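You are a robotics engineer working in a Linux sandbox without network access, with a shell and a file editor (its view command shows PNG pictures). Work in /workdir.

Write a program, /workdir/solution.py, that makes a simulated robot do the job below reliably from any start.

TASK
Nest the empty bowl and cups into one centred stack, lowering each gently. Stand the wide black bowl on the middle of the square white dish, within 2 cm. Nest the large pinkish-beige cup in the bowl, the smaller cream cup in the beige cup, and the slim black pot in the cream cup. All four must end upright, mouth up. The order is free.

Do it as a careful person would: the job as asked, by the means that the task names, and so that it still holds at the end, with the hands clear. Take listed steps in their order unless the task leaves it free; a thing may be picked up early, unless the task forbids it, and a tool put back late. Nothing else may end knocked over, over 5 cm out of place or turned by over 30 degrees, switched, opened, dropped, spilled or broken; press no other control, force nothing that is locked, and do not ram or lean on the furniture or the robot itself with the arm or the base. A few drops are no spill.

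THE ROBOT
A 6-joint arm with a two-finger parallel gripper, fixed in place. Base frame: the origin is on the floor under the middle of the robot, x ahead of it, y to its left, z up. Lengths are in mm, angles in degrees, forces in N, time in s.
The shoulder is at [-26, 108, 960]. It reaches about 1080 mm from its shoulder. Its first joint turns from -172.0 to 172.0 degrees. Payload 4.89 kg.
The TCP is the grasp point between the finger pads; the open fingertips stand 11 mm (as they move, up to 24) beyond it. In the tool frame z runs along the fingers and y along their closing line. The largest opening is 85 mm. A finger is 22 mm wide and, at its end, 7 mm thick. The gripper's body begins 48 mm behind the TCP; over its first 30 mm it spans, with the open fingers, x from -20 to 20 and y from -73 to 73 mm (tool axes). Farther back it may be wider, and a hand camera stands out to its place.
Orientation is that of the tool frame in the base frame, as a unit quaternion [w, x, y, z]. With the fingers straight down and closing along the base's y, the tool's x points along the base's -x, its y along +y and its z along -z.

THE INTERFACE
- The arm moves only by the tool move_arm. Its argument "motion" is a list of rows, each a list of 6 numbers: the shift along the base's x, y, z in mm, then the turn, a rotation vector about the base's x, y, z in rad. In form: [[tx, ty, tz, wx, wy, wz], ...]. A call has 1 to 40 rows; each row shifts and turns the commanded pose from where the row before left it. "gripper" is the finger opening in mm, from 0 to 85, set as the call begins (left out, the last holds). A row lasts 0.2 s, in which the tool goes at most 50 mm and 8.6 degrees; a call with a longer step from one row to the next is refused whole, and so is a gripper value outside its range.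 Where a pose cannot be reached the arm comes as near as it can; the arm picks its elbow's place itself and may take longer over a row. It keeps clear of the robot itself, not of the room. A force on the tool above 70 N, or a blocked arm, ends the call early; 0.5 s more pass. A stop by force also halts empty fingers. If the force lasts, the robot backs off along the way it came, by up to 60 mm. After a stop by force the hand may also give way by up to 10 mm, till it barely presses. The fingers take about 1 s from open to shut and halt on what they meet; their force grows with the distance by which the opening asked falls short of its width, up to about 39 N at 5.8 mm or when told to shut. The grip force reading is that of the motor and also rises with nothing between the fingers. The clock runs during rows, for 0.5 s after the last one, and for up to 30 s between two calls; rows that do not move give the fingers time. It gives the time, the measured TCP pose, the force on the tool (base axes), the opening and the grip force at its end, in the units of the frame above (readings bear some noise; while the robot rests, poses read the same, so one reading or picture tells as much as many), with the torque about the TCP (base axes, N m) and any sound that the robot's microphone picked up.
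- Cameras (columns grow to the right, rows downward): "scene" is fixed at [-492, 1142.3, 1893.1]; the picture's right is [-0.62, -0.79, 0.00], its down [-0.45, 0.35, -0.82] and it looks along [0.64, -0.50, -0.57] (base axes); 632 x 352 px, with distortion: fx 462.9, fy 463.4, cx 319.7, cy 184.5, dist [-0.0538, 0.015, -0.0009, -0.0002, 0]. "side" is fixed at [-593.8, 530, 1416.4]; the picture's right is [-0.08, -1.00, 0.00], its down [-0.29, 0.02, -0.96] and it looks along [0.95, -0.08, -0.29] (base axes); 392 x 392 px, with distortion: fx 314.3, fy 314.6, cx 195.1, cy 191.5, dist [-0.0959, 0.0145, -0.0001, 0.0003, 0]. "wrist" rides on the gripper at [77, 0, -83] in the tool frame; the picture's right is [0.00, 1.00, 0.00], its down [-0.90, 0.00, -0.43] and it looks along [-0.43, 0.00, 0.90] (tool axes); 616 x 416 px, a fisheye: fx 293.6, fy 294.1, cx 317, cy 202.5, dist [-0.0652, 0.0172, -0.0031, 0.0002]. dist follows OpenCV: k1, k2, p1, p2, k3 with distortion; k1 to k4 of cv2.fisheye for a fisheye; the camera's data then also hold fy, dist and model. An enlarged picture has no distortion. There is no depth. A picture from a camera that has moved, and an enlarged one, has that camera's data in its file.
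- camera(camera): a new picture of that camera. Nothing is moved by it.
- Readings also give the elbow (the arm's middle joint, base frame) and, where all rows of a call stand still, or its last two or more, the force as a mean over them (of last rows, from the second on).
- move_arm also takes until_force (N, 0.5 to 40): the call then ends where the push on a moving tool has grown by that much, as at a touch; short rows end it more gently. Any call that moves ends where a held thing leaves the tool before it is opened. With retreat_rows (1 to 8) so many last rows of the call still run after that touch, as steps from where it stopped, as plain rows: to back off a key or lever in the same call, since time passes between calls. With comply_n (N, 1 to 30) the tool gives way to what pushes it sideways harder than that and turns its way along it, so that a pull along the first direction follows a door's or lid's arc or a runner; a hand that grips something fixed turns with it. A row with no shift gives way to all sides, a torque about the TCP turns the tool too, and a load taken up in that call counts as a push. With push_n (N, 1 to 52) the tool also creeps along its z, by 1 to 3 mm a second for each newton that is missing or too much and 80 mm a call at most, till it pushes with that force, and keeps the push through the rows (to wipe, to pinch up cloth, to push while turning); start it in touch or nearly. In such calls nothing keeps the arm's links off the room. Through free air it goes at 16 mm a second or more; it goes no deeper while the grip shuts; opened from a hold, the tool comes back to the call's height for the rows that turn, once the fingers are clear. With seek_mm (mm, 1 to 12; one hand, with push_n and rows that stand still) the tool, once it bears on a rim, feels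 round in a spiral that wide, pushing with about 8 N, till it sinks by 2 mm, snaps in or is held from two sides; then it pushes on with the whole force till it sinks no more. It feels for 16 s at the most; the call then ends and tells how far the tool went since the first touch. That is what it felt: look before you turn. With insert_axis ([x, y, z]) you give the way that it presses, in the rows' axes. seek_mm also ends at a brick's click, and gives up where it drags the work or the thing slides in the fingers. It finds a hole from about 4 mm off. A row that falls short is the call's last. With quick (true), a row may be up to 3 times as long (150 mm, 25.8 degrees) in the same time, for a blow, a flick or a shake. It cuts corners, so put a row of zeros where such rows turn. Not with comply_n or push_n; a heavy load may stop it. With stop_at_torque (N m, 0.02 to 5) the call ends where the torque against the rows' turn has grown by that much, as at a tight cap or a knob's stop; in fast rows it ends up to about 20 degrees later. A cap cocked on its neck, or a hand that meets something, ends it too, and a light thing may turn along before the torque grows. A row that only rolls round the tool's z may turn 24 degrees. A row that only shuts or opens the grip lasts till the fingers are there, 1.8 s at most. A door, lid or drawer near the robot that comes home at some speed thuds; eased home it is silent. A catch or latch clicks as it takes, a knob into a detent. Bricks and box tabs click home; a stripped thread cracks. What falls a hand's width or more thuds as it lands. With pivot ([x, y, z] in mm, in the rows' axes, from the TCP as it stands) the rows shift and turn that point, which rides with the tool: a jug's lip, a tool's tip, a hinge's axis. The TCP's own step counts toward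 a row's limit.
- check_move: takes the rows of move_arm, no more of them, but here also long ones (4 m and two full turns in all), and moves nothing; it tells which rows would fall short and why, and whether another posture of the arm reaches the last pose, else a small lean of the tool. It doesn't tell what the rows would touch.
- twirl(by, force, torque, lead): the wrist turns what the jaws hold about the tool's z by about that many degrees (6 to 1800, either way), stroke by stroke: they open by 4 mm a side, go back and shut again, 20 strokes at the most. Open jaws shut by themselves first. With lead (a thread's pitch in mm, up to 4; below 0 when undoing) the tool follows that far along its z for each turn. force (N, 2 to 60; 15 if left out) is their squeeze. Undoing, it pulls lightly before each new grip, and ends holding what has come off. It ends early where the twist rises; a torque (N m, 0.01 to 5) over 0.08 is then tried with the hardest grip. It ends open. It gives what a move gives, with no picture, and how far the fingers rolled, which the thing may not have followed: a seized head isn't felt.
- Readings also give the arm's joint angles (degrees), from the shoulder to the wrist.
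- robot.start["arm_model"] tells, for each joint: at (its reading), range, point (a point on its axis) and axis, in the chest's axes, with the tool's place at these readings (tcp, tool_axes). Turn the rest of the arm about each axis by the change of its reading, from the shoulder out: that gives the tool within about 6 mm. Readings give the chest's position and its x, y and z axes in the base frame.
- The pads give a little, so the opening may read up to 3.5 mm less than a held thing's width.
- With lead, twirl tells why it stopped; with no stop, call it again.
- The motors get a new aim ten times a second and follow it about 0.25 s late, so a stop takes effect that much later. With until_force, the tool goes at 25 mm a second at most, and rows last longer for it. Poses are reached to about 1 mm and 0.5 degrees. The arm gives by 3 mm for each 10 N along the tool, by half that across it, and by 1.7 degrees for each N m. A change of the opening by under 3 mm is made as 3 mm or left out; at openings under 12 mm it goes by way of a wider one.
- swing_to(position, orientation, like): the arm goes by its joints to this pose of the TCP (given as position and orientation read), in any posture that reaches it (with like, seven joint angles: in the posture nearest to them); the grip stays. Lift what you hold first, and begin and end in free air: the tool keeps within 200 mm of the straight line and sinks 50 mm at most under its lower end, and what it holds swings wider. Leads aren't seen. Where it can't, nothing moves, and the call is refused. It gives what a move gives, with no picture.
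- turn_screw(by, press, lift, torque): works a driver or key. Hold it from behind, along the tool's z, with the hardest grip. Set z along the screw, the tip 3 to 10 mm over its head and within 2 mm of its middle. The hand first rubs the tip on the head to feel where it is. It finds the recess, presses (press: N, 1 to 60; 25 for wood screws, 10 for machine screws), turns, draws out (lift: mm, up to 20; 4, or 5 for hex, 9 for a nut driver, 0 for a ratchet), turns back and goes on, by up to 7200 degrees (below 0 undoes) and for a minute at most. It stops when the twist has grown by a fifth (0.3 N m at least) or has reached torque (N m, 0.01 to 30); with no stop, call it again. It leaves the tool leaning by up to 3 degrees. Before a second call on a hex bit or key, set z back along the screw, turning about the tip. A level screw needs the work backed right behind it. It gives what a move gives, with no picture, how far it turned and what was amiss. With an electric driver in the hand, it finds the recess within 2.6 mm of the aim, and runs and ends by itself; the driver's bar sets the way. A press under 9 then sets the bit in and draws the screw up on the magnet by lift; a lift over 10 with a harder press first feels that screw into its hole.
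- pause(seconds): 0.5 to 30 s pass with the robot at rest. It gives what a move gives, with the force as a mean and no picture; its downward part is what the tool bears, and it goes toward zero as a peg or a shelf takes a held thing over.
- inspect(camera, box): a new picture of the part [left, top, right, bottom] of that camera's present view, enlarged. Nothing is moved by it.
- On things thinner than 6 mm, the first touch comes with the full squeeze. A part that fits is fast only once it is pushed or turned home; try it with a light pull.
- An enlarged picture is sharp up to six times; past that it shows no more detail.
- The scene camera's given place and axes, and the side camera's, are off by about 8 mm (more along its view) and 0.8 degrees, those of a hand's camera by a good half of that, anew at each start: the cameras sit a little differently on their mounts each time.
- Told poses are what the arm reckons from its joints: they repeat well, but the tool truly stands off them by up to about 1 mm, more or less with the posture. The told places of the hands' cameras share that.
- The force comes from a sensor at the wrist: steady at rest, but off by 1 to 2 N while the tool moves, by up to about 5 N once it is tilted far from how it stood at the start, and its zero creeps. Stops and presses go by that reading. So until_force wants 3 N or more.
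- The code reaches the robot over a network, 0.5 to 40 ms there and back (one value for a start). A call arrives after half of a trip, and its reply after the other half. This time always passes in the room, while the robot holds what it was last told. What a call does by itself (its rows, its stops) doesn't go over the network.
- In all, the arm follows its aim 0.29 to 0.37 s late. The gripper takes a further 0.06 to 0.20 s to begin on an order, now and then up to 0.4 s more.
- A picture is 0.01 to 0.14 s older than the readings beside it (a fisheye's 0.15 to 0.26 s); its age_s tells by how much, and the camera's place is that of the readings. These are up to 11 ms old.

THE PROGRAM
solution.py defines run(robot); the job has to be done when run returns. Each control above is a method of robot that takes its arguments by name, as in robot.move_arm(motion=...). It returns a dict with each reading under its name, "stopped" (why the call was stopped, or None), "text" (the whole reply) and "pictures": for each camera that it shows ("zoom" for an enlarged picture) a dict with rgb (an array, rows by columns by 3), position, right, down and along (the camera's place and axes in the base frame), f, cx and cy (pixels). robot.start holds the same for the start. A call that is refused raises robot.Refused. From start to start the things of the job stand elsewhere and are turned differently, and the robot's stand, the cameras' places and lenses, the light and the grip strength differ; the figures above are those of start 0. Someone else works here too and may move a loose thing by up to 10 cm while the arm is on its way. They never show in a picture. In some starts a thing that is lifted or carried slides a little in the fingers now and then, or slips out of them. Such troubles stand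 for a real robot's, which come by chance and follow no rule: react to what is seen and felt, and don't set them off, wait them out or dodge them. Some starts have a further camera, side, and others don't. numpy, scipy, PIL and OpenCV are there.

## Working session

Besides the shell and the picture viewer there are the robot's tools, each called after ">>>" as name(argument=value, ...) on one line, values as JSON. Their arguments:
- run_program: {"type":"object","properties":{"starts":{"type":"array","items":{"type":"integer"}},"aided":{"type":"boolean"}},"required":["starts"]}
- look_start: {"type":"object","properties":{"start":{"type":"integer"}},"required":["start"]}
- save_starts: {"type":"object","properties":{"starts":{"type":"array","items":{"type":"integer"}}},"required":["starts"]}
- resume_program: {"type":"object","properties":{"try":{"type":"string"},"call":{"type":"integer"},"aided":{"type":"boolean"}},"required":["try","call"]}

Start 0 reads:
time: 0.0
position: [301.8, 365.8, 1243.8]
orientation: [0.001, 0.0, 1.0, 0.0]
contact_force: [0.0, 0.0, 0.0]
torque: [0.0, 0.0, 0.0]
opening: 85.3
gripper_force: 0.1
joint angles: [38.8, -8.1, 0.0, 82.6, 74.5, 90.1, 38.8]
elbow: [8.8, -32.1, 1381.0]
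chest position: [0.1, 0.0, 960.0]
chest axes: [[1.0, 0.0, 0.0], [0.0, 1.0, 0.0], [0.0, 0.0, 1.0]]
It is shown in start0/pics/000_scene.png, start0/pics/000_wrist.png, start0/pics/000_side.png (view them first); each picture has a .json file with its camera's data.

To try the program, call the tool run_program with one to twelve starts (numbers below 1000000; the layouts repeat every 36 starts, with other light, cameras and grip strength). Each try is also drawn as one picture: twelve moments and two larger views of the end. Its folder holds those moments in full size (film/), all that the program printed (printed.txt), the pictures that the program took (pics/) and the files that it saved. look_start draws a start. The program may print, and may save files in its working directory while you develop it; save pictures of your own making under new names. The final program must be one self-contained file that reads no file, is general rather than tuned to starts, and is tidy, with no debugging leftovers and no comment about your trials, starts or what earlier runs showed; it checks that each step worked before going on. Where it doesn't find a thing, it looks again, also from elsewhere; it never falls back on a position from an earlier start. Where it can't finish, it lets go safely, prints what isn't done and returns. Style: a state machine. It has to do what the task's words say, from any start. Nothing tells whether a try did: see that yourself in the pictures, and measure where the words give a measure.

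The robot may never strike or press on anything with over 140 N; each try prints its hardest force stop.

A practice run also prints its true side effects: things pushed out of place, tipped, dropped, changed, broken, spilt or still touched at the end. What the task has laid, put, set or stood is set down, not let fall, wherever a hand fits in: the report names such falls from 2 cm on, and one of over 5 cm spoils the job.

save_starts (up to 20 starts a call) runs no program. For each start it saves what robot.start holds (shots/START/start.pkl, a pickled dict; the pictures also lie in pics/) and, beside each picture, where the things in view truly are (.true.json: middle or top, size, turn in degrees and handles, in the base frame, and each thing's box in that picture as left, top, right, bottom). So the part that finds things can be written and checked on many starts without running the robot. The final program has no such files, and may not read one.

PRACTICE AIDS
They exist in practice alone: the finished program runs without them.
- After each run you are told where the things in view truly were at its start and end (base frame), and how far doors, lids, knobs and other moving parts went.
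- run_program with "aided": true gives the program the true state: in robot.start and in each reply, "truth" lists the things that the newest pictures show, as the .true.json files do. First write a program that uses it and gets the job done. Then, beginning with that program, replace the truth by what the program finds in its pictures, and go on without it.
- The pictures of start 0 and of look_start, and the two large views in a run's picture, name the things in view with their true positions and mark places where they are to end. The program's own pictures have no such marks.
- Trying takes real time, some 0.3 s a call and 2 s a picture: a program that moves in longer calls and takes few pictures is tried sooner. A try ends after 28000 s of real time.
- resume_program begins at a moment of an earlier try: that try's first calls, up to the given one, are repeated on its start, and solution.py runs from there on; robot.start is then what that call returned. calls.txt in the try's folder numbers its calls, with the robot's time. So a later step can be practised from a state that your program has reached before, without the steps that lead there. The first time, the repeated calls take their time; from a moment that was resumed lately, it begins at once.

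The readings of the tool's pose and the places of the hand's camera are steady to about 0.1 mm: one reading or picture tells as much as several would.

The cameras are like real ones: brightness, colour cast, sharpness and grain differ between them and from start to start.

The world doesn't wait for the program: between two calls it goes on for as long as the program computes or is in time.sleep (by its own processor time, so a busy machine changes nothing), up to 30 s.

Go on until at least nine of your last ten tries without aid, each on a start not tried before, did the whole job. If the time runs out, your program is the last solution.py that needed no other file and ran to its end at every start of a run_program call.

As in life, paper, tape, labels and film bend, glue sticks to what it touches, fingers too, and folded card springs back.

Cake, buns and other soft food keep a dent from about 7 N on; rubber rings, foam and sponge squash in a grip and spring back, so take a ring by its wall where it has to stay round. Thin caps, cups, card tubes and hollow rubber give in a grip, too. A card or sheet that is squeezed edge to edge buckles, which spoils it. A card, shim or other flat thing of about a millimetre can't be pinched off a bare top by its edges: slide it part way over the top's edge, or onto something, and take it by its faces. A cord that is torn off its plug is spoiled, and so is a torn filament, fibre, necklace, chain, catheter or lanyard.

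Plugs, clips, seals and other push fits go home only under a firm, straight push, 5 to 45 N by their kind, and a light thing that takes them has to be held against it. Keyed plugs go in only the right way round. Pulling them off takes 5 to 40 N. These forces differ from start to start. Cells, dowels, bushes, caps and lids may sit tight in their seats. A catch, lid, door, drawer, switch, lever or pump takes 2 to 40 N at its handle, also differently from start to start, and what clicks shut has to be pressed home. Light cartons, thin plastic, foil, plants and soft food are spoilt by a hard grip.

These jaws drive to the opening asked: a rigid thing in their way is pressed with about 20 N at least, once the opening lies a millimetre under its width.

```bash
cd /workdir; ls -laR . | head -50; cat start0/pics/*.json; nproc; python3 -c "import cv2, numpy, scipy; print(cv2.__version__, numpy.__version__, scipy.__version__)"; python3 --version; pip list 2>/dev/null
```

```text
.:
total 16
drwxr-xr-x  4 agent agent 4096 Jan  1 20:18 .
drwxr-xr-x 22 root  root  4096 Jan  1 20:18 ..
drwxr-xr-x  2 agent agent 4096 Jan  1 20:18 pics
drwxr-xr-x  3 agent agent 4096 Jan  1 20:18 start0

./pics:
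total 8
drwxr-xr-x 2 agent agent 4096 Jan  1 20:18 .
drwxr-xr-x 4 agent agent 4096 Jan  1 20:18 ..

./start0:
total 12
drwxr-xr-x 3 agent agent 4096 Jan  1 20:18 .
drwxr-xr-x 4 agent agent 4096 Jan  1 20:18 ..
drwxr-xr-x 2 agent agent 4096 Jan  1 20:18 pics

./start0/pics:
total 1056
drwxr-xr-x 2 agent agent   4096 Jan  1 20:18 .
drwxr-xr-x 3 agent agent   4096 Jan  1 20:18 ..
-rw-r--r-- 1 agent agent    276 Jan  1  1970 000_scene.json
-rw-r--r-- 1 agent agent 377920 Jan  1  1970 000_scene.png
-rw-r--r-- 1 agent agent    277 Jan  1  1970 000_side.json
-rw-r--r-- 1 agent agent 269023 Jan  1  1970 000_side.png
-rw-r--r-- 1 agent agent    270 Jan  1  1970 000_wrist.json
-rw-r--r-- 1 agent agent 409160 Jan  1  1970 000_wrist.png
{"position": [-492.0, 1142.3, 1893.1], "right": [-0.6156, -0.788, 0.0], "down": [-0.453, 0.3539, -0.8183], "along": [0.6448, -0.5038, -0.5748], "f": 462.9, "cx": 319.7, "cy": 184.5, "fy": 463.4, "dist": [-0.0538, 0.015, -0.0009, -0.0002, 0], "model": "radial", "age_s": 0.096}{"position": [-593.8, 530.0, 1416.4], "right": [-0.0801, -0.9968, 0.0], "down": [-0.2913, 0.0234, -0.9563], "along": [0.9533, -0.0766, -0.2922], "f": 314.3, "cx": 195.1, "cy": 191.5, "fy": 314.6, "dist": [-0.0959, 0.0145, -0.0001, 0.0003, 0], "model": "radial", "age_s": 0.112}{"position": [223.7, 365.6, 1327.1], "right": [-0.0012, 1.0, -0.0006], "down": [0.902, 0.0014, 0.4317], "along": [0.4317, -0.0001, -0.902], "f": 293.6, "cx": 317.0, "cy": 202.5, "fy": 294.1, "dist": [-0.0652, 0.0172, -0.0031, 0.0002], "model": "fisheye", "age_s": 0.217}2
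4.12.0 2.3.5 1.16.1
Python 3.13.15
```

View /workdir/start0/pics/000_scene.png

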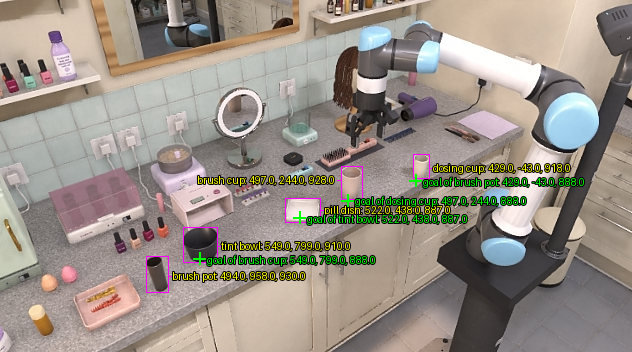

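View /workdir/start0/pics/000_wrist.png

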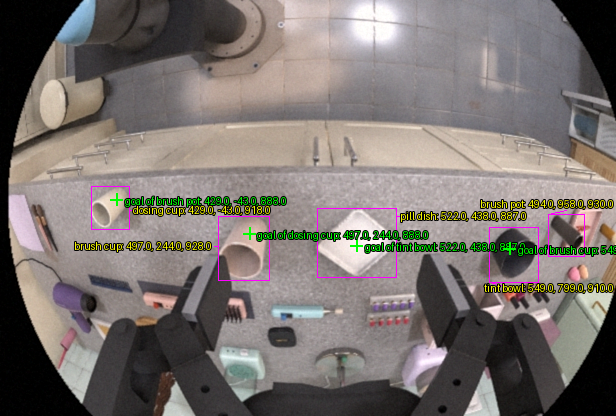

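View /workdir/start0/pics/000_side.png

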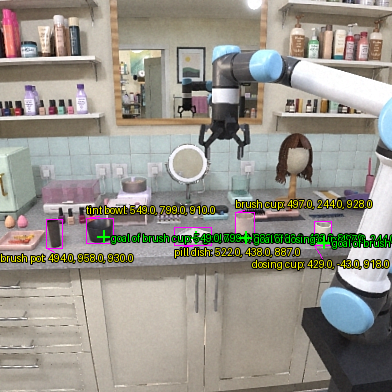

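>>> save_starts(starts=[0,1,2,3,4,5,6,7,8,9,10,11,12,13,14,15,16,17,18,19])

```text
shots/0: start.pkl, pics/000_scene.true.json, pics/000_wrist.true.json, pics/000_side.true.json
shots/1: start.pkl, pics/000_scene.true.json, pics/000_wrist.true.json, pics/000_side.true.json
shots/2: start.pkl, pics/000_scene.true.json, pics/000_wrist.true.json, pics/000_side.true.json
shots/3: start.pkl, pics/000_scene.true.json, pics/000_wrist.true.json, pics/000_side.true.json
shots/4: start.pkl, pics/000_scene.true.json, pics/000_wrist.true.json, pics/000_side.true.json
shots/5: start.pkl, pics/000_scene.true.json, pics/000_wrist.true.json, pics/000_side.true.json
shots/6: start.pkl, pics/000_scene.true.json, pics/000_wrist.true.json, pics/000_side.true.json
shots/7: start.pkl, pics/000_scene.true.json, pics/000_wrist.true.json, pics/000_side.true.json
shots/8: start.pkl, pics/000_scene.true.json, pics/000_wrist.true.json, pics/000_side.true.json
shots/9: start.pkl, pics/000_scene.true.json, pics/000_wrist.true.json, pics/000_side.true.json
shots/10: start.pkl, pics/000_scene.true.json, pics/000_wrist.true.json, pics/000_side.true.json
shots/11: start.pkl, pics/000_scene.true.json, pics/000_wrist.true.json, pics/000_side.true.json
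shots/12: start.pkl, pics/000_scene.true.json, pics/000_wrist.true.json, pics/000_side.true.json
shots/13: start.pkl, pics/000_scene.true.json, pics/000_wrist.true.json, pics/000_side.true.json
shots/14: start.pkl, pics/000_scene.true.json, pics/000_wrist.true.json, pics/000_side.true.json
shots/15: start.pkl, pics/000_scene.true.json, pics/000_wrist.true.json, pics/000_side.true.json
shots/16: start.pkl, pics/000_scene.true.json, pics/000_wrist.true.json, pics/000_side.true.json
shots/17: start.pkl, pics/000_scene.true.json, pics/000_wrist.true.json, pics/000_side.true.json
shots/18: start.pkl, pics/000_scene.true.json, pics/000_wrist.true.json, pics/000_side.true.json
shots/19: start.pkl, pics/000_scene.true.json, pics/000_wrist.true.json, pics/000_side.true.json
```

```bash
cd /workdir; ls; ls -R shots/0; cat shots/0/pics/*.true.json
```

```text
pics
shots
start0
shots/0:
pics
start.pkl

shots/0/pics:
000_scene.json
000_scene.png
000_scene.true.json
000_side.json
000_side.png
000_side.true.json
000_wrist.json
000_wrist.png
000_wrist.true.json
{"time_s": 0.0, "things": [{"name": "tint bowl", "centre": [549.0, 799.0, 910.0], "size": [104.0, 99.0, 60.0], "yaw": 42.0, "tilt": 0, "foot_top_z": [880.0, 940.0], "box": [183, 227, 217, 262]}, {"name": "pill dish", "centre": [522.0, 438.0, 887.0], "size": [110.0, 110.0, 14.0], "yaw": 49.0, "tilt": 0, "foot_top_z": [880.0, 894.0], "box": [285, 198, 320, 222]}, {"name": "brush cup", "centre": [497.0, 244.0, 928.0], "size": [72.0, 68.0, 95.0], "yaw": 72.0, "tilt": 0, "foot_top_z": [880.0, 975.0], "box": [341, 166, 362, 199]}, {"name": "tint bowl", "top": [549.0, 799.0, 885.0], "size": [57.0, 57.0], "yaw": 42.0}, {"name": "dosing cup", "centre": [429.0, -43.0, 918.0], "size": [56.0, 53.0, 75.0], "yaw": 147.0, "tilt": 0, "foot_top_z":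 [880.0, 955.0], "box": [413, 154, 429, 178]}, {"name": "brush cup", "top": [497.0, 244.0, 885.0], "size": [40.0, 40.0], "yaw": 72.0}, {"name": "brush pot", "centre": [494.0, 958.0, 930.0], "size": [44.0, 42.0, 100.0], "yaw": -54.0, "tilt": 0, "foot_top_z": [880.0, 980.0], "box": [146, 256, 168, 292]}, {"name": "dosing cup", "top": [429.0, -43.0, 885.0], "size": [31.0, 31.0], "yaw": 147.0}]}{"time_s": 0.0, "things": [{"name": "tint bowl", "centre": [549.0, 799.0, 910.0], "size": [104.0, 99.0, 60.0], "yaw": 42.0, "tilt": 0, "foot_top_z": [880.0, 940.0], "box": [86, 218, 113, 243]}, {"name": "pill dish", "centre": [522.0, 438.0, 887.0], "size": [110.0, 110.0, 14.0], "yaw": 49.0, "tilt": 0, "foot_top_z": [880.0, 894.0], "box": [174, 227, 211, 245]}, {"name": "brush cup", "centre": [497.0, 244.0, 928.0], "size": [72.0, 68.0, 95.0], "yaw": 72.0, "tilt": 0, "foot_top_z": [880.0, 975.0], "box": [235, 212, 254, 242]}, {"name": "tint bowl", "top": [549.0, 799.0, 885.0], "size": [57.0, 57.0], "yaw": 42.0}, {"name": "dosing cup", "centre": [429.0, -43.0, 918.0], "size": [56.0, 53.0, 75.0], "yaw": 147.0, "tilt": 0, "foot_top_z": [880.0, 955.0], "box": [314, 221, 331, 245]}, {"name": "brush cup", "top": [497.0, 244.0, 885.0], "size": [40.0, 40.0], "yaw": 72.0}, {"name": "brush pot", "centre": [494.0, 958.0, 930.0], "size": [44.0, 42.0, 100.0], "yaw": -54.0, "tilt": 0, "foot_top_z": [880.0, 980.0], "box": [46, 219, 62, 248]}, {"name": "dosing cup", "top": [429.0, -43.0, 885.0], "size": [31.0, 31.0], "yaw": 147.0}]}{"time_s": 0.0, "things": [{"name": "tint bowl", "centre": [549.0, 799.0, 910.0], "size": [104.0, 99.0, 60.0], "yaw": 42.0, "tilt": 0, "foot_top_z": [880.0, 940.0], "box": [489, 227, 538, 282]}, {"name": "pill dish", "centre": [522.0, 438.0, 887.0], "size": [110.0, 110.0, 14.0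], "yaw": 49.0, "tilt": 0, "foot_top_z": [880.0, 894.0], "box": [317, 208, 396, 277]}, {"name": "brush cup", "centre": [497.0, 244.0, 928.0], "size": [72.0, 68.0, 95.0], "yaw": 72.0, "tilt": 0, "foot_top_z": [880.0, 975.0], "box": [218, 216, 269, 280]}, {"name": "tint bowl", "top": [549.0, 799.0, 885.0], "size": [57.0, 57.0], "yaw": 42.0}, {"name": "dosing cup", "centre": [429.0, -43.0, 918.0], "size": [56.0, 53.0, 75.0], "yaw": 147.0, "tilt": 0, "foot_top_z": [880.0, 955.0], "box": [91, 186, 129, 229]}, {"name": "brush cup", "top": [497.0, 244.0, 885.0], "size": [40.0, 40.0], "yaw": 72.0}, {"name": "brush pot", "centre": [494.0, 958.0, 930.0], "size": [44.0, 42.0, 100.0], "yaw": -54.0, "tilt": 0, "foot_top_z": [880.0, 980.0], "box": [548, 214, 584, 256]}, {"name": "dosing cup", "top": [429.0, -43.0, 885.0], "size": [31.0, 31.0], "yaw": 147.0}]}
```

>>> save_starts(starts=[20,21,22,23,24,25,26,27,28,29,30,31,32,33,34,35,36,37,38,39])

```text
shots/20: start.pkl, pics/000_scene.true.json, pics/000_wrist.true.json, pics/000_side.true.json
shots/21: start.pkl, pics/000_scene.true.json, pics/000_wrist.true.json, pics/000_side.true.json
shots/22: start.pkl, pics/000_scene.true.json, pics/000_wrist.true.json, pics/000_side.true.json
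shots/23: start.pkl, pics/000_scene.true.json, pics/000_wrist.true.json, pics/000_side.true.json
shots/24: start.pkl, pics/000_scene.true.json, pics/000_wrist.true.json, pics/000_side.true.json
shots/25: start.pkl, pics/000_scene.true.json, pics/000_wrist.true.json, pics/000_side.true.json
shots/26: start.pkl, pics/000_scene.true.json, pics/000_wrist.true.json, pics/000_side.true.json
shots/27: start.pkl, pics/000_scene.true.json, pics/000_wrist.true.json, pics/000_side.true.json
shots/28: start.pkl, pics/000_scene.true.json, pics/000_wrist.true.json, pics/000_side.true.json
shots/29: start.pkl, pics/000_scene.true.json, pics/000_wrist.true.json, pics/000_side.true.json
shots/30: start.pkl, pics/000_scene.true.json, pics/000_wrist.true.json, pics/000_side.true.json
shots/31: start.pkl, pics/000_scene.true.json, pics/000_wrist.true.json, pics/000_side.true.json
shots/32: start.pkl, pics/000_scene.true.json, pics/000_wrist.true.json, pics/000_side.true.json
shots/33: start.pkl, pics/000_scene.true.json, pics/000_wrist.true.json, pics/000_side.true.json
shots/34: start.pkl, pics/000_scene.true.json, pics/000_wrist.true.json, pics/000_side.true.json
shots/35: start.pkl, pics/000_scene.true.json, pics/000_wrist.true.json, pics/000_side.true.json
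shots/36: start.pkl, pics/000_scene.true.json, pics/000_wrist.true.json, pics/000_side.true.json
shots/37: start.pkl, pics/000_scene.true.json, pics/000_wrist.true.json, pics/000_side.true.json
shots/38: start.pkl, pics/000_scene.true.json, pics/000_wrist.true.json, pics/000_side.true.json
shots/39: start.pkl, pics/000_scene.true.json, pics/000_wrist.true.json, pics/000_side.true.json
```

```bash
cd /workdir; cat > dump.py <<'E'
import pickle, json, glob, sys
import numpy as np
np.set_printoptions(precision=3, suppress=True, linewidth=200)
s=pickle.load(open('shots/0/start.pkl','rb'))
for k,v in s.items():
    if k=='pictures':
        for c,p in v.items(): print(c,{a:(b if a!='rgb' else b.shape) for a,b in p.items()})
    else: print(k,repr(v))
for i in range(20):
    s=pickle.load(open(f'shots/{i}/start.pkl','rb'))
    T={}
    for f in glob.glob(f'shots/{i}/pics/*.true.json'):
        for t in json.load(open(f))['things']:
            if 'centre' in t: T[t['name']]=t
    print(i,s['position'],list(s['pictures']), s.get('chest_position', s.get('chest position')))
    for n in sorted(T): print('    ',n,T[n]['centre'],T[n]['size'],T[n]['yaw'],T[n]['tilt'],T[n]['foot_top_z'])
E
python3 dump.py
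```

```text
stopped None
text 'time: 0.0\nposition: [301.8, 365.8, 1243.8]\norientation: [0.001, 0.0, 1.0, 0.0]\ncontact_force: [0.0, 0.0, 0.0]\ntorque: [0.0, 0.0, 0.0]\nopening: 85.3\ngripper_force: 0.1\njoint angles: [38.8, -8.1, 0.0, 82.6, 74.5, 90.1, 38.8]\nelbow: [8.8, -32.1, 1381.0]\nchest position: [0.1, 0.0, 960.0]\nchest axes: [[1.0, 0.0, 0.0], [0.0, 1.0, 0.0], [0.0, 0.0, 1.0]]'
time 0.0
position [301.8, 365.8, 1243.8]
orientation [0.001, 0.0, 1.0, 0.0]
contact_force [0.0, 0.0, 0.0]
torque [0.0, 0.0, 0.0]
opening 85.3
gripper_force 0.1
joint angles [38.8, -8.1, 0.0, 82.6, 74.5, 90.1, 38.8]
elbow [8.8, -32.1, 1381.0]
chest position [0.1, 0.0, 960.0]
chest axes [[1.0, 0.0, 0.0], [0.0, 1.0, 0.0], [0.0, 0.0, 1.0]]
scene {'position': array([-492. , 1142.3, 1893.1]), 'right': array([-0.616, -0.788,  0.   ]), 'down': array([-0.453,  0.354, -0.818]), 'along': array([ 0.645, -0.504, -0.575]), 'f': 462.9, 'cx': 319.7, 'cy': 184.5, 'fy': 463.4, 'dist': array([-0.054,  0.015, -0.001, -0.   ,  0.   ]), 'model': 'radial', 'age_s': 0.096, 'rgb': (352, 632, 3)}
wrist {'position': array([ 223.7,  365.6, 1327.1]), 'right': array([-0.001,  1.   , -0.001]), 'down': array([0.902, 0.001, 0.432]), 'along': array([ 0.432, -0.   , -0.902]), 'f': 293.6, 'cx': 317.0, 'cy': 202.5, 'fy': 294.1, 'dist': array([-0.065,  0.017, -0.003,  0.   ]), 'model': 'fisheye', 'age_s': 0.217, 'rgb': (416, 616, 3)}
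side {'position': array([-593.8,  530. , 1416.4]), 'right': array([-0.08 , -0.997,  0.   ]), 'down': array([-0.291,  0.023, -0.956]), 'along': array([ 0.953, -0.077, -0.292]), 'f': 314.3, 'cx': 195.1, 'cy': 191.5, 'fy': 314.6, 'dist': array([-0.096,  0.015, -0.   ,  0.   ,  0.   ]), 'model': 'radial', 'age_s': 0.112, 'rgb': (392, 392, 3)}
arm_model {'at': [38.8, -8.14, 0.0, 82.61, 74.51, 90.07, 38.76], 'range': [[-170.0, 170.0], [-95.0, 112.0], [0.0, 0.0], [2.0, 164.0], [-66.0, 273.0], [-170.0, 170.0], [-175.0, 175.0]], 'point': [[60.0, 0.0, 0.0], [-26.5, 107.5, 0.0], [-26.5, 107.5, 0.0], [8.7, -32.3, 420.7], [303.0, 204.4, 525.7], [223.5, 303.4, 525.7], [301.5, 366.0, 425.8]], 'axis': [[0.0, 0.0, 1.0], [-0.6267, 0.7793, 0.0], [0.0, 0.0, 0.0], [-0.6267, 0.7793, 0.0], [0.6267, -0.7793, 0.0], [-0.7793, -0.6267, -0.0008], [0.0013, -0.0004, -1.0]], 'slides': [False, False, False, False, False, False, False], 'tcp': [301.7, 365.9, 283.7], 'tool_axes': [[-1.0, -0.0007, -0.0013], [-0.0007, 1.0, -0.0004], [0.0013, -0.0004, -1.0]]}
0 [301.8, 365.8, 1243.8] ['scene', 'wrist', 'side'] [0.1, 0.0, 960.0]
     brush cup [497.0, 244.0, 928.0] [72.0, 68.0, 95.0] 72.0 0 [880.0, 975.0]
     brush pot [494.0, 958.0, 930.0] [44.0, 42.0, 100.0] -54.0 0 [880.0, 980.0]
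     dosing cup [429.0, -43.0, 918.0] [56.0, 53.0, 75.0] 147.0 0 [880.0, 955.0]
     pill dish [522.0, 438.0, 887.0] [110.0, 110.0, 14.0] 49.0 0 [880.0, 894.0]
     tint bowl [549.0, 799.0, 910.0] [104.0, 99.0, 60.0] 42.0 0 [880.0, 940.0]
1 [275.0, 386.6, 1219.6] ['scene', 'wrist', 'side'] [-0.1, -0.0, 960.2]
     brush cup [433.0, 163.0, 928.0] [72.0, 68.0, 95.0] -126.0 0 [880.0, 975.0]
     brush pot [619.0, 750.0, 930.0] [44.0, 42.0, 100.0] 2.0 0 [880.0, 980.0]
     dosing cup [413.0, 258.0, 918.0] [56.0, 53.0, 75.0] 81.0 0 [880.0, 955.0]
     pill dish [581.0, 425.0, 887.0] [110.0, 110.0, 14.0] 93.0 0 [880.0, 894.0]
     tint bowl [427.0, 646.0, 910.0] [104.0, 99.0, 60.0] -93.0 0 [880.0, 940.0]
2 [396.1, 371.9, 1196.7] ['scene', 'wrist', 'side'] [0.1, 0.1, 960.0]
     brush cup [506.0, 5.0, 928.0] [72.0, 68.0, 95.0] 145.0 0 [880.0, 975.0]
     brush pot [563.0, 780.0, 930.0] [44.0, 42.0, 100.0] 130.0 0 [880.0, 980.0]
     dosing cup [466.0, 177.0, 918.0] [56.0, 53.0, 75.0] 86.0 0 [880.0, 955.0]
     pill dish [503.0, 346.0, 887.0] [110.0, 110.0, 14.0] 172.0 0 [880.0, 894.0]
     tint bowl [553.0, 567.0, 910.0] [104.0, 99.0, 60.0] 40.0 0 [880.0, 940.0]
3 [173.0, 501.9, 1193.8] ['scene', 'wrist', 'side'] [-0.2, -0.1, 960.1]
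     brush cup [518.0, -38.0, 928.0] [72.0, 68.0, 95.0] -91.0 0 [880.0, 975.0]
     brush pot [621.0, 876.0, 930.0] [44.0, 42.0, 100.0] -118.0 0 [880.0, 980.0]
     dosing cup [457.0, 144.0, 918.0] [56.0, 53.0, 75.0] 1.0 0 [880.0, 955.0]
     pill dish [571.0, 280.0, 887.0] [110.0, 110.0, 14.0] 36.0 0 [880.0, 894.0]
     tint bowl [531.0, 600.0, 910.0] [104.0, 99.0, 60.0] 80.0 0 [880.0, 940.0]
4 [398.8, 170.2, 1295.3] ['scene', 'wrist', 'side'] [0.1, -0.0, 960.0]
     brush cup [613.0, 304.0, 928.0] [72.0, 68.0, 95.0] 150.0 0 [880.0, 975.0]
     brush pot [422.0, 768.0, 930.0] [44.0, 42.0, 100.0] 82.0 0 [880.0, 980.0]
     dosing cup [422.0, 214.0, 918.0] [56.0, 53.0, 75.0] 62.0 0 [880.0, 955.0]
     pill dish [450.0, 357.0, 887.0] [110.0, 110.0, 14.0] 94.0 0 [880.0, 894.0]
     tint bowl [558.0, 499.0, 910.0] [104.0, 99.0, 60.0] -2.0 0 [880.0, 940.0]
5 [473.7, -26.1, 1269.0] ['scene', 'wrist', 'side'] [-0.1, 0.1, 959.9]
     brush cup [483.0, -33.0, 928.0] [72.0, 68.0, 95.0] -144.0 0 [880.0, 975.0]
     brush pot [642.0, 771.0, 930.0] [44.0, 42.0, 100.0] -131.0 0 [880.0, 980.0]
     dosing cup [465.0, 165.0, 918.0] [56.0, 53.0, 75.0] 106.0 0 [880.0, 955.0]
     pill dish [619.0, 306.0, 887.0] [110.0, 110.0, 14.0] -108.0 0 [880.0, 894.0]
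     tint bowl [503.0, 516.0, 910.0] [104.0, 99.0, 60.0] 165.0 0 [880.0, 940.0]
6 [387.5, 28.3, 1288.7] ['scene', 'wrist', 'side'] [-0.0, 0.1, 960.0]
     brush cup [608.0, 234.0, 928.0] [72.0, 68.0, 95.0] -162.0 0 [880.0, 975.0]
     brush pot [495.0, 709.0, 930.0] [44.0, 42.0, 100.0] 45.0 0 [880.0, 980.0]
     dosing cup [427.0, 90.0, 918.0] [56.0, 53.0, 75.0] -135.0 0 [880.0, 955.0]
     pill dish [462.0, 392.0, 887.0] [110.0, 110.0, 14.0] -12.0 0 [880.0, 894.0]
     tint bowl [522.0, 541.0, 910.0] [104.0, 99.0, 60.0] 113.0 0 [880.0, 940.0]
7 [148.4, 450.2, 1232.4] ['scene', 'wrist', 'side'] [-0.1, -0.2, 959.9]
     brush cup [450.0, 41.0, 928.0] [72.0, 68.0, 95.0] 173.0 0 [880.0, 975.0]
     brush pot [606.0, 609.0, 930.0] [44.0, 42.0, 100.0] -2.0 0 [880.0, 980.0]
     dosing cup [417.0, -50.0, 918.0] [56.0, 53.0, 75.0] 73.0 0 [880.0, 955.0]
     pill dish [478.0, 329.0, 887.0] [110.0, 110.0, 14.0] 158.0 0 [880.0, 894.0]
     tint bowl [447.0, 579.0, 910.0] [104.0, 99.0, 60.0] -69.0 0 [880.0, 940.0]
8 [452.3, 142.6, 1216.9] ['scene', 'wrist', 'side'] [0.1, -0.1, 959.9]
     brush cup [372.0, 187.0, 928.0] [72.0, 68.0, 95.0] 166.0 0 [880.0, 975.0]
     brush pot [429.0, 847.0, 930.0] [44.0, 42.0, 100.0] 152.0 0 [880.0, 980.0]
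     dosing cup [431.0, 42.0, 918.0] [56.0, 53.0, 75.0] -153.0 0 [880.0, 955.0]Traceback (most recent call last):
  File "/workdir/dump.py", line 16, in <module>
    for n in sorted(T): print('    ',n,T[n]['centre'],T[n]['size'],T[n]['yaw'],T[n]['tilt'],T[n]['foot_top_z'])
                                                      ~~~~^^^^^^^^
KeyError: 'size'
```

```bash
cd /workdir; cat > dump.py <<'E'
import pickle, json, glob, sys
import numpy as np
np.set_printoptions(precision=3, suppress=True, linewidth=200)
def truth(i):
    T={}
    for f in glob.glob(f'shots/{i}/pics/*.true.json'):
        for t in json.load(open(f))['things']:
            if 'centre' in t and ('size' in t or t['name'] not in T): T[t['name']]=t
    return T
if __name__=='__main__':
  for i in range(40):
    s=pickle.load(open(f'shots/{i}/start.pkl','rb'))
    T=truth(i)
    print(i,s['position'],s['orientation'],len(s['pictures']), s['arm_model']['point'][0], s['joint angles'])
    print('    ',' '.join(f"{n}:{T[n]['centre']}" for n in sorted(T)))
    for n in T:
        if 'size' not in T[n]: print('      ',T[n])
E
python3 dump.py
python3 - <<'E'
import cv2, numpy as np
for cam in ['scene','wrist']:
  ims=[cv2.imread(f'/workdir/shots/{i}/pics/000_{cam}.png') for i in range(12)]
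  print([im.shape for im in ims])
  ims=[cv2.resize(im,(ims[0].shape[1],ims[0].shape[0])) for im in ims]
  cv2.imwrite(f'/workdir/m_{cam}.png',np.vstack([np.hstack(ims[k*3:k*3+3]) for k in range(4)]))
E
```

```text
0 [301.8, 365.8, 1243.8] [0.001, 0.0, 1.0, 0.0] 3 [60.0, 0.0, 0.0] [38.8, -8.1, 0.0, 82.6, 74.5, 90.1, 38.8]
     brush cup:[497.0, 244.0, 928.0] brush pot:[494.0, 958.0, 930.0] dosing cup:[429.0, -43.0, 918.0] pill dish:[522.0, 438.0, 887.0] tint bowl:[549.0, 799.0, 910.0]
1 [275.0, 386.6, 1219.6] [0.0, -0.001, 1.0, 0.0] 3 [60.0, 0.0, 0.0] [43.3, -8.4, 0.0, 86.4, 78.1, 90.0, 43.2]
     brush cup:[433.0, 163.0, 928.0] brush pot:[619.0, 750.0, 930.0] dosing cup:[413.0, 258.0, 918.0] pill dish:[581.0, 425.0, 887.0] tint bowl:[427.0, 646.0, 910.0]
2 [396.1, 371.9, 1196.7] [0.0, -0.001, 1.0, 0.0] 3 [60.0, 0.0, 0.0] [32.4, -0.7, 0.0, 82.8, 82.1, 90.0, 32.3]
     brush cup:[506.0, 5.0, 928.0] brush pot:[563.0, 780.0, 930.0] dosing cup:[466.0, 177.0, 918.0] pill dish:[503.0, 346.0, 887.0] tint bowl:[553.0, 567.0, 910.0]
3 [173.0, 501.9, 1193.8] [0.0, 0.0, 1.0, 0.0] 3 [60.0, 0.0, 0.0] [62.2, 1.1, 0.0, 81.4, 82.5, 90.0, 62.2]
     brush cup:[518.0, -38.0, 928.0] brush pot:[621.0, 876.0, 930.0] dosing cup:[457.0, 144.0, 918.0] pill dish:[571.0, 280.0, 887.0] tint bowl:[531.0, 600.0, 910.0]
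4 [398.8, 170.2, 1295.3] [0.0, 0.0, 1.0, 0.0] 3 [60.0, 0.0, 0.0] [5.9, -13.8, 0.0, 79.0, 65.2, 90.0, 5.9]
     brush cup:[613.0, 304.0, 928.0] brush pot:[422.0, 768.0, 930.0] dosing cup:[422.0, 214.0, 918.0] pill dish:[450.0, 357.0, 887.0] tint bowl:[558.0, 499.0, 910.0]
5 [473.7, -26.1, 1269.0] [0.0, 0.0, 1.0, 0.0] 3 [60.0, 0.0, 0.0] [-22.5, -10.3, 0.0, 80.5, 70.1, 90.0, -22.5]
     brush cup:[483.0, -33.0, 928.0] brush pot:[642.0, 771.0, 930.0] dosing cup:[465.0, 165.0, 918.0] pill dish:[619.0, 306.0, 887.0] tint bowl:[503.0, 516.0, 910.0]
6 [387.5, 28.3, 1288.7] [0.001, 0.0, 1.0, 0.0] 3 [60.0, 0.0, 0.0] [-19.1, -20.9, 0.0, 84.7, 63.8, 90.0, -19.1]
     brush cup:[608.0, 234.0, 928.0] brush pot:[495.0, 709.0, 930.0] dosing cup:[427.0, 90.0, 918.0] pill dish:[462.0, 392.0, 887.0] tint bowl:[522.0, 541.0, 910.0]
7 [148.4, 450.2, 1232.4] [0.0, 0.0, 1.0, 0.0] 3 [60.0, 0.0, 0.0] [61.9, -5.7, 0.0, 82.2, 76.5, 90.0, 61.9]
     brush cup:[450.0, 41.0, 928.0] brush pot:[606.0, 609.0, 930.0] dosing cup:[417.0, -50.0, 918.0] pill dish:[478.0, 329.0, 887.0] tint bowl:[447.0, 579.0, 910.0]
8 [452.3, 142.6, 1216.9] [0.0, 0.0, 1.0, 0.0] 3 [60.0, 0.0, 0.0] [1.2, -11.9, 0.0, 89.7, 77.7, 90.0, 1.3]
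     brush cup:[372.0, 187.0, 928.0] brush pot:[429.0, 847.0, 930.0] dosing cup:[431.0, 42.0, 918.0] felt bit:[648.0, 362.0, 893.0] heat mat:[648.0, 20.0, 881.0] heated hair brush:[648.0, 20.0, 901.0] heated hair brush switch:[648.0, -71.0, 916.0] nail buffer:[648.0, 273.0, 893.0] nail buffer switch:[648.0, 244.0, 911.0] pill dish:[491.0, 327.0, 887.0] powder compact lid:[753.0, 230.0, 895.0] tint bowl:[541.0, 527.0, 910.0]
       {'name': 'nail buffer switch', 'centre': [648.0, 244.0, 911.0], 'handles': [[648.0, 244.0, 913.0]], 'moves': 'slides', 'axis': [0.0, 1.0, 0.0], 'now': 0.0, 'shut_open': [0.0, 13.0], 'box': [373, 249, 381, 259]}
       {'name': 'heated hair brush switch', 'centre': [648.0, -71.0, 916.0], 'handles': [[648.0, -71.0, 918.0]], 'moves': 'slides', 'axis': [0.0, 1.0, 0.0], 'now': -0.0, 'shut_open': [0.0, 13.0], 'box': [188, 247, 197, 257]}
       {'name': 'felt bit', 'centre': [648.0, 362.0, 893.0], 'moves': 'turns', 'axis': [0.0, -1.0, 0.0], 'pivot': [648.0, 343.0, 893.0], 'now': -0.0, 'shut_open': [0.0, 360.0], 'box': [430, 243, 444, 250]}
       {'name': 'powder compact lid', 'centre': [753.0, 230.0, 895.0], 'handles': [[720.0, 225.0, 895.0]], 'moves': 'turns', 'axis': [-0.14, 0.99, 0.0], 'pivot': [786.0, 235.0, 891.0], 'now': -0.0, 'shut_open': [0.0, 125.0], 'box': [344, 279, 380, 308]}
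9 [423.7, 128.6, 1291.8] [-0.001, 0.0, 1.0, 0.0] 3 [60.0, 0.0, 0.0] [-0.9, -13.0, 0.0, 78.9, 65.8, 90.0, -0.9]
     brush cup:[374.0, 243.0, 928.0] brush pot:[425.0, 817.0, 930.0] dosing cup:[399.0, 65.0, 918.0] nail buffer switch:[648.0, 194.0, 911.0] pill dish:[538.0, 267.0, 887.0] tint bowl:[528.0, 515.0, 910.0]
       {'name': 'nail buffer switch', 'centre': [648.0, 194.0, 911.0], 'handles': [[648.0, 194.0, 913.0]], 'moves': 'slides', 'axis': [0.0, 1.0, 0.0], 'now': 0.0, 'shut_open': [0.0, 13.0]}
10 [463.5, 100.7, 1242.4] [0.001, 0.0, 1.0, 0.0] 3 [60.0, 0.0, 0.0] [-4.8, -11.3, 0.0, 85.4, 74.1, 90.0, -4.8]
     brush cup:[428.0, 94.0, 928.0] brush pot:[466.0, 799.0, 930.0] dosing cup:[390.0, -216.0, 918.0] felt bit:[648.0, 312.0, 893.0] heat mat:[648.0, -30.0, 881.0] heated hair brush:[648.0, -30.0, 901.0] heated hair brush switch:[648.0, -121.0, 916.0] nail buffer:[648.0, 223.0, 893.0] nail buffer switch:[648.0, 194.0, 911.0] pill dish:[409.0, 270.0, 887.0] tint bowl:[496.0, 512.0, 910.0]
       {'name': 'nail buffer switch', 'centre': [648.0, 194.0, 911.0], 'handles': [[648.0, 194.0, 913.0]], 'moves': 'slides', 'axis': [0.0, 1.0, 0.0], 'now': 0.0, 'shut_open': [0.0, 13.0], 'box': [365, 226, 373, 235]}
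       {'name': 'heated hair brush switch', 'centre': [648.0, -121.0, 916.0], 'handles': [[648.0, -121.0, 918.0]], 'moves': 'slides', 'axis': [0.0, 1.0, 0.0], 'now': -0.0, 'shut_open': [0.0, 13.0], 'box': [185, 224, 193, 233]}
       {'name': 'felt bit', 'centre': [648.0, 312.0, 893.0], 'moves': 'turns', 'axis': [0.0, -1.0, 0.0], 'pivot': [648.0, 293.0, 893.0], 'now': -0.0, 'shut_open': [0.0, 360.0], 'box': [420, 221, 434, 227]}
11 [216.6, 454.2, 1198.6] [0.0, 0.0, 1.0, -0.001] 3 [60.0, 0.0, 0.0] [54.8, -3.5, 0.0, 85.2, 81.6, 90.0, 54.8]
     brush cup:[449.0, 163.0, 928.0] brush pot:[612.0, 666.0, 930.0] dosing cup:[423.0, -79.0, 918.0] pill dish:[595.0, 248.0, 887.0] tint bowl:[447.0, 422.0, 910.0]
12 [168.2, 443.3, 1242.0] [0.0, 0.0, 1.0, 0.0] 3 [60.0, 0.0, 0.0] [59.2, -5.7, 0.0, 80.8, 75.1, 90.0, 59.2]
     brush cup:[502.0, 280.0, 928.0] brush pot:[449.0, 942.0, 930.0] dosing cup:[412.0, 247.0, 918.0] pill dish:[413.0, 428.0, 887.0] tint bowl:[506.0, 605.0, 910.0]
13 [145.0, 451.8, 1222.3] [0.0, 0.0, 1.0, 0.0] 3 [60.0, 0.0, 0.0] [62.4, -5.9, 0.0, 83.9, 78.0, 90.0, 62.4]
     brush cup:[590.0, 209.0, 928.0] brush pot:[556.0, 835.0, 930.0] dosing cup:[474.0, 299.0, 918.0] pill dish:[634.0, 370.0, 887.0] tint bowl:[629.0, 625.0, 910.0]
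14 [261.8, 286.3, 1283.9] [0.0, 0.0, 1.0, 0.0] 3 [60.0, 0.0, 0.0] [32.3, -18.3, 0.0, 83.8, 65.5, 90.0, 32.3]
     brush cup:[372.0, 245.0, 928.0] brush pot:[361.0, 937.0, 930.0] dosing cup:[384.0, -28.0, 918.0] pill dish:[488.0, 245.0, 887.0] tint bowl:[483.0, 808.0, 910.0]
15 [186.3, 340.4, 1292.5] [0.001, 0.0, 1.0, 0.001] 3 [60.0, 0.0, 0.0] [48.0, -16.1, 0.0, 81.1, 65.1, 90.0, 48.0]
     brush cup:[590.0, 180.0, 928.0] brush pot:[595.0, 805.0, 930.0] dosing cup:[558.0, -108.0, 918.0] pill dish:[598.0, 319.0, 887.0] tint bowl:[565.0, 678.0, 910.0]
16 [447.3, -108.8, 1229.2] [0.0, 0.0, 1.0, 0.0] 3 [60.0, 0.0, 0.0] [-35.2, -13.6, 0.0, 89.1, 75.5, 90.0, -35.2]
     brush cup:[539.0, 103.0, 928.0] brush pot:[571.0, 751.0, 930.0] dosing cup:[582.0, 228.0, 918.0] heat mat:[698.0, -30.0, 881.0] heated hair brush:[698.0, -30.0, 901.0] pill dish:[476.0, 281.0, 887.0] tint bowl:[551.0, 466.0, 910.0]
17 [408.9, 209.7, 1269.7] [0.0, 0.0, 1.0, 0.001] 3 [60.0, 0.0, 0.0] [11.7, -11.4, 0.0, 81.3, 69.9, 90.0, 11.8]
     brush cup:[535.0, 41.0, 928.0] brush pot:[471.0, 765.0, 930.0] dosing cup:[519.0, -152.0, 918.0] pill dish:[447.0, 283.0, 887.0] tint bowl:[491.0, 646.0, 910.0]
18 [358.5, -375.9, 1275.8] [-0.001, -0.003, 1.0, 0.0] 3 [60.0, 0.0, 0.0] [-67.7, -1.0, 0.0, 71.2, 70.1, 90.1, -68.0]
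     brush cup:[528.0, -212.0, 928.0] brush pot:[1085.0, 155.0, 930.0] dosing cup:[314.0, -492.0, 918.0] heated hair brush:[543.0, -515.0, 901.0] heated hair brush switch:[479.0, -579.0, 916.0] pill dish:[703.0, 28.0, 887.0] tint bowl:[943.0, 46.0, 910.0]
       {'name': 'heated hair brush switch', 'centre': [479.0, -579.0, 916.0], 'handles': [[479.0, -579.0, 918.0]], 'moves': 'slides', 'axis': [0.71, 0.71, 0.0], 'now': -0.0, 'shut_open': [0.0, 13.0], 'box': [198, 192, 208, 201]}
19 [178.9, 439.1, 1219.4] [0.0, 0.0, 1.0, 0.0] 3 [60.0, 0.0, 0.0] [57.7, -6.6, 0.0, 85.0, 78.3, 90.0, 57.7]
     brush cup:[648.0, 194.0, 928.0] brush pot:[682.0, 827.0, 930.0] dosing cup:[564.0, 29.0, 918.0] pill dish:[501.0, 335.0, 887.0] tint bowl:[543.0, 526.0, 910.0]
20 [127.4, 366.4, 1291.8] [0.0, -0.001, 1.0, 0.0] 3 [60.0, 0.0, 0.0] [58.5, -14.8, 0.0, 80.2, 65.4, 90.0, 58.4]
     brush cup:[531.0, 163.0, 928.0] brush pot:[518.0, 757.0, 930.0] dosing cup:[406.0, -212.0, 918.0] pill dish:[460.0, 312.0, 887.0] tint bowl:[380.0, 470.0, 910.0]
21 [543.1, 135.4, 1208.5] [0.001, -0.001, 1.0, 0.001] 3 [60.0, 0.0, 0.0] [0.1, -0.5, 0.0, 80.9, 80.5, 89.9, 0.0]
     brush cup:[532.0, 202.0, 928.0] brush pot:[598.0, 774.0, 930.0] dosing cup:[545.0, 80.0, 918.0] heat mat:[748.0, 70.0, 881.0] heated hair brush:[748.0, 70.0, 901.0] heated hair brush switch:[748.0, -21.0, 916.0] nail buffer:[748.0, 323.0, 893.0] nail buffer switch:[748.0, 294.0, 911.0] pill dish:[511.0, 386.0, 887.0] tint bowl:[591.0, 642.0, 910.0]
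       {'name': 'heated hair brush switch', 'centre': [748.0, -21.0, 916.0], 'handles': [[748.0, -21.0, 918.0]], 'moves': 'slides', 'axis': [0.0, 1.0, 0.0], 'now': -0.0, 'shut_open': [0.0, 13.0], 'box': [216, 256, 225, 266]}
       {'name': 'nail buffer switch', 'centre': [748.0, 294.0, 911.0], 'handles': [[748.0, 294.0, 913.0]], 'moves': 'slides', 'axis': [0.0, 1.0, 0.0], 'now': 0.0, 'shut_open': [0.0, 13.0], 'box': [408, 255, 417, 264]}
22 [369.5, 297.3, 1248.9] [0.0, 0.0, 1.0, 0.0] 3 [60.0, 0.0, 0.0] [25.7, -9.2, 0.0, 82.7, 73.5, 90.0, 25.7]
     brush cup:[470.0, 194.0, 928.0] brush pot:[622.0, 784.0, 930.0] dosing cup:[605.0, -99.0, 918.0] pill dish:[596.0, 322.0, 887.0] tint bowl:[603.0, 660.0, 910.0]
23 [345.8, 410.9, 1211.9] [0.0, 0.0, 1.0, 0.0] 3 [60.0, 0.0, 0.0] [39.7, -0.5, 0.0, 80.4, 79.9, 90.0, 39.7]
     brush cup:[448.0, 170.0, 928.0] brush pot:[512.0, 853.0, 930.0] dosing cup:[491.0, 30.0, 918.0] pill dish:[588.0, 258.0, 887.0] tint bowl:[571.0, 424.0, 910.0]
24 [265.5, 283.0, 1283.2] [0.0, 0.0, 1.0, 0.001] 3 [60.0, 0.0, 0.0] [31.5, -18.4, 0.0, 84.0, 65.6, 90.0, 31.5]
     brush cup:[629.0, 66.0, 928.0] brush pot:[565.0, 851.0, 930.0] dosing cup:[504.0, 65.0, 918.0] pill dish:[576.0, 322.0, 887.0] tint bowl:[643.0, 648.0, 910.0]
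25 [147.9, 502.7, 1192.8] [0.0, 0.0, 1.0, 0.0] 3 [60.0, 0.0, 0.0] [64.9, 0.5, 0.0, 82.2, 82.7, 90.0, 64.8]
     brush cup:[494.0, -36.0, 928.0] brush pot:[551.0, 778.0, 930.0] dosing cup:[586.0, 8.0, 918.0] pill dish:[500.0, 320.0, 887.0] tint bowl:[434.0, 647.0, 910.0]
26 [521.9, -52.9, 1223.2] [0.0, 0.0, 1.0, 0.0] 3 [60.0, 0.0, 0.0] [-23.3, -5.2, 0.0, 83.1, 78.0, 90.0, -23.3]
     brush cup:[441.0, 155.0, 928.0] brush pot:[568.0, 757.0, 930.0] comb:[683.0, -200.0, 883.0] dosing cup:[562.0, -67.0, 918.0] heat mat:[698.0, 70.0, 881.0] heated hair brush:[698.0, 70.0, 901.0] heated hair brush switch:[698.0, -21.0, 916.0] pill dish:[483.0, 351.0, 887.0] tint bowl:[463.0, 535.0, 910.0] wig:[886.0, -100.0, 1121.0] wig stand:[878.0, -100.0, 1048.0]
       {'name': 'heated hair brush switch', 'centre': [698.0, -21.0, 916.0], 'handles': [[698.0, -21.0, 918.0]], 'moves': 'slides', 'axis': [0.0, 1.0, 0.0], 'now': -0.0, 'shut_open': [0.0, 13.0], 'box': [337, 237, 346, 246]}
27 [303.3, 410.8, 1231.9] [0.0, 0.0, 1.0, 0.0] 3 [60.0, 0.0, 0.0] [43.1, -3.2, 0.0, 80.0, 76.8, 90.0, 43.1]
     brush cup:[500.0, 125.0, 928.0] brush pot:[561.0, 487.0, 930.0] dosing cup:[553.0, 17.0, 918.0] pill dish:[583.0, 380.0, 887.0] tint bowl:[647.0, 594.0, 910.0]
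28 [192.4, 336.9, 1277.3] [0.001, -0.001, 1.0, 0.0] 3 [60.0, 0.0, 0.0] [46.8, -17.1, 0.0, 84.1, 67.1, 90.0, 46.7]
     brush cup:[622.0, 224.0, 928.0] brush pot:[448.0, 798.0, 930.0] dosing cup:[452.0, 129.0, 918.0] pill dish:[479.0, 302.0, 887.0] tint bowl:[545.0, 682.0, 910.0]
29 [455.2, -2.7, 1216.1] [0.0, -0.001, 1.0, 0.0] 3 [60.0, 0.0, 0.0] [-20.2, -15.1, 0.0, 92.1, 77.1, 90.0, -20.3]
     brush cup:[605.0, 245.0, 928.0] brush pot:[480.0, 884.0, 930.0] dosing cup:[506.0, -129.0, 918.0] heat mat:[698.0, 20.0, 881.0] heated hair brush:[698.0, 20.0, 901.0] heated hair brush switch:[698.0, -71.0, 916.0] pill dish:[578.0, 399.0, 887.0] tint bowl:[479.0, 605.0, 910.0]
       {'name': 'heated hair brush switch', 'centre': [698.0, -71.0, 916.0], 'handles': [[698.0, -71.0, 918.0]], 'moves': 'slides', 'axis': [0.0, 1.0, 0.0], 'now': -0.0, 'shut_open': [0.0, 13.0], 'box': [270, 270, 278, 279]}
30 [360.7, 142.2, 1283.3] [0.0, 0.0, 1.0, 0.0] 3 [60.0, 0.0, 0.0] [1.6, -20.6, 0.0, 85.3, 64.7, 90.0, 1.7]
     brush cup:[533.0, -87.0, 928.0] brush pot:[617.0, 724.0, 930.0] dosing cup:[660.0, -216.0, 918.0] pill dish:[541.0, 313.0, 887.0] tint bowl:[519.0, 524.0, 910.0]
31 [466.8, -83.2, 1243.2] [0.0, -0.001, 1.0, -0.001] 3 [60.0, 0.0, 0.0] [-30.3, -11.4, 0.0, 85.3, 74.0, 90.1, -30.4]
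     brush cup:[515.0, 167.0, 928.0] brush pot:[500.0, 690.0, 930.0] dosing cup:[504.0, -188.0, 918.0] pill dish:[543.0, 368.0, 887.0] tint bowl:[540.0, 510.0, 910.0]
32 [468.6, -74.2, 1255.9] [0.0, 0.0, 1.0, 0.0] 3 [60.0, 0.0, 0.0] [-29.1, -10.9, 0.0, 83.0, 72.1, 90.0, -29.1]
     brush cup:[568.0, 175.0, 928.0] brush pot:[434.0, 629.0, 930.0] dosing cup:[518.0, -135.0, 918.0] heat mat:[698.0, -30.0, 881.0] heated hair brush:[698.0, -30.0, 901.0] heated hair brush switch:[698.0, -121.0, 916.0] pill dish:[437.0, 120.0, 887.0] tint bowl:[445.0, 525.0, 910.0]
       {'name': 'heated hair brush switch', 'centre': [698.0, -121.0, 916.0], 'handles': [[698.0, -121.0, 918.0]], 'moves': 'slides', 'axis': [0.0, 1.0, 0.0], 'now': -0.0, 'shut_open': [0.0, 13.0], 'box': [287, 250, 294, 260]}
33 [509.5, 117.8, 1199.6] [0.001, 0.0, 1.0, 0.001] 3 [60.0, 0.0, 0.0] [-2.1, -5.8, 0.0, 87.2, 81.5, 89.9, -2.1]
     brush cup:[539.0, 271.0, 928.0] brush pot:[536.0, 680.0, 930.0] dosing cup:[492.0, 30.0, 918.0] heat mat:[698.0, 70.0, 881.0] heated hair brush:[698.0, 70.0, 901.0] heated hair brush switch:[698.0, -21.0, 916.0] nail buffer:[698.0, 323.0, 893.0] nail buffer switch:[698.0, 294.0, 911.0] pill dish:[555.0, 443.0, 887.0] tint bowl:[530.0, 580.0, 910.0] wig stand:[878.0, -100.0, 1048.0]
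       {'name': 'heated hair brush switch', 'centre': [698.0, -21.0, 916.0], 'handles': [[698.0, -21.0, 918.0]], 'moves': 'slides', 'axis': [0.0, 1.0, 0.0], 'now': -0.0, 'shut_open': [0.0, 13.0], 'box': [226, 247, 235, 258]}
       {'name': 'nail buffer switch', 'centre': [698.0, 294.0, 911.0], 'handles': [[698.0, 294.0, 913.0]], 'moves': 'slides', 'axis': [0.0, 1.0, 0.0], 'now': 0.0, 'shut_open': [0.0, 13.0], 'box': [418, 245, 427, 253]}
34 [384.5, -52.7, 1288.2] [0.0, 0.0, 1.0, 0.0] 3 [60.0, 0.0, 0.0] [-33.3, -20.9, 0.0, 84.7, 63.8, 90.0, -33.3]
     brush cup:[633.0, -42.0, 928.0] brush pot:[488.0, 878.0, 930.0] dosing cup:[604.0, 146.0, 918.0] pill dish:[492.0, 333.0, 887.0] tint bowl:[483.0, 633.0, 910.0]
35 [147.8, 411.4, 1246.3] [0.001, 0.001, 1.0, 0.0] 3 [60.0, 0.0, 0.0] [59.4, -10.5, 0.0, 84.1, 73.7, 90.1, 59.5]
     brush cup:[527.0, 96.0, 928.0] brush pot:[524.0, 840.0, 930.0] dosing cup:[660.0, -130.0, 918.0] pill dish:[496.0, 338.0, 887.0] tint bowl:[614.0, 593.0, 910.0]
36 [391.3, 196.6, 1209.0] [0.001, 0.0, 1.0, 0.0] 3 [60.0, 0.0, 0.0] [10.3, -16.7, 0.0, 94.4, 77.7, 90.0, 10.3]
     brush cup:[497.0, 244.0, 928.0] brush pot:[494.0, 958.0, 930.0] dosing cup:[429.0, -43.0, 918.0] heated hair brush:[698.0, 70.0, 901.0] nail buffer switch:[698.0, 294.0, 911.0] pill dish:[522.0, 438.0, 887.0] tint bowl:[549.0, 799.0, 910.0]
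       {'name': 'nail buffer switch', 'centre': [698.0, 294.0, 911.0], 'handles': [[698.0, 294.0, 913.0]], 'moves': 'slides', 'axis': [0.0, 1.0, 0.0], 'now': 0.0, 'shut_open': [0.0, 13.0], 'box': [365, 298, 372, 306]}
37 [314.3, 371.5, 1254.9] [0.0, 0.0, 1.0, 0.0] 3 [60.0, 0.0, 0.0] [38.3, -6.1, 0.0, 79.1, 73.0, 90.0, 38.3]
     brush cup:[433.0, 163.0, 928.0] brush pot:[619.0, 750.0, 930.0] dosing cup:[413.0, 258.0, 918.0] pill dish:[581.0, 425.0, 887.0] tint bowl:[427.0, 646.0, 910.0]
38 [345.7, 324.6, 1228.9] [0.0, 0.0, 1.0, 0.0] 3 [60.0, 0.0, 0.0] [30.6, -9.5, 0.0, 85.9, 76.5, 90.0, 30.6]
     brush cup:[506.0, 5.0, 928.0] brush pot:[563.0, 780.0, 930.0] dosing cup:[466.0, 177.0, 918.0] pill dish:[503.0, 346.0, 887.0] tint bowl:[553.0, 567.0, 910.0]
39 [352.6, 317.6, 1250.3] [0.001, 0.0, 1.0, 0.001] 3 [60.0, 0.0, 0.0] [29.3, -8.9, 0.0, 82.2, 73.5, 90.0, 29.2]
     brush cup:[518.0, -38.0, 928.0] brush pot:[621.0, 876.0, 930.0] dosing cup:[457.0, 144.0, 918.0] pill dish:[571.0, 280.0, 887.0] tint bowl:[531.0, 600.0, 910.0]
[(352, 632, 3), (352, 632, 3), (352, 632, 3), (352, 632, 3), (352, 632, 3), (352, 632, 3), (352, 632, 3), (352, 632, 3), (352, 632, 3), (352, 632, 3), (352, 632, 3), (352, 632, 3)]
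[(416, 616, 3), (416, 616, 3), (416, 616, 3), (416, 616, 3), (416, 616, 3), (416, 616, 3), (416, 616, 3), (416, 616, 3), (416, 616, 3), (416, 616, 3), (416, 616, 3), (416, 616, 3)]
```

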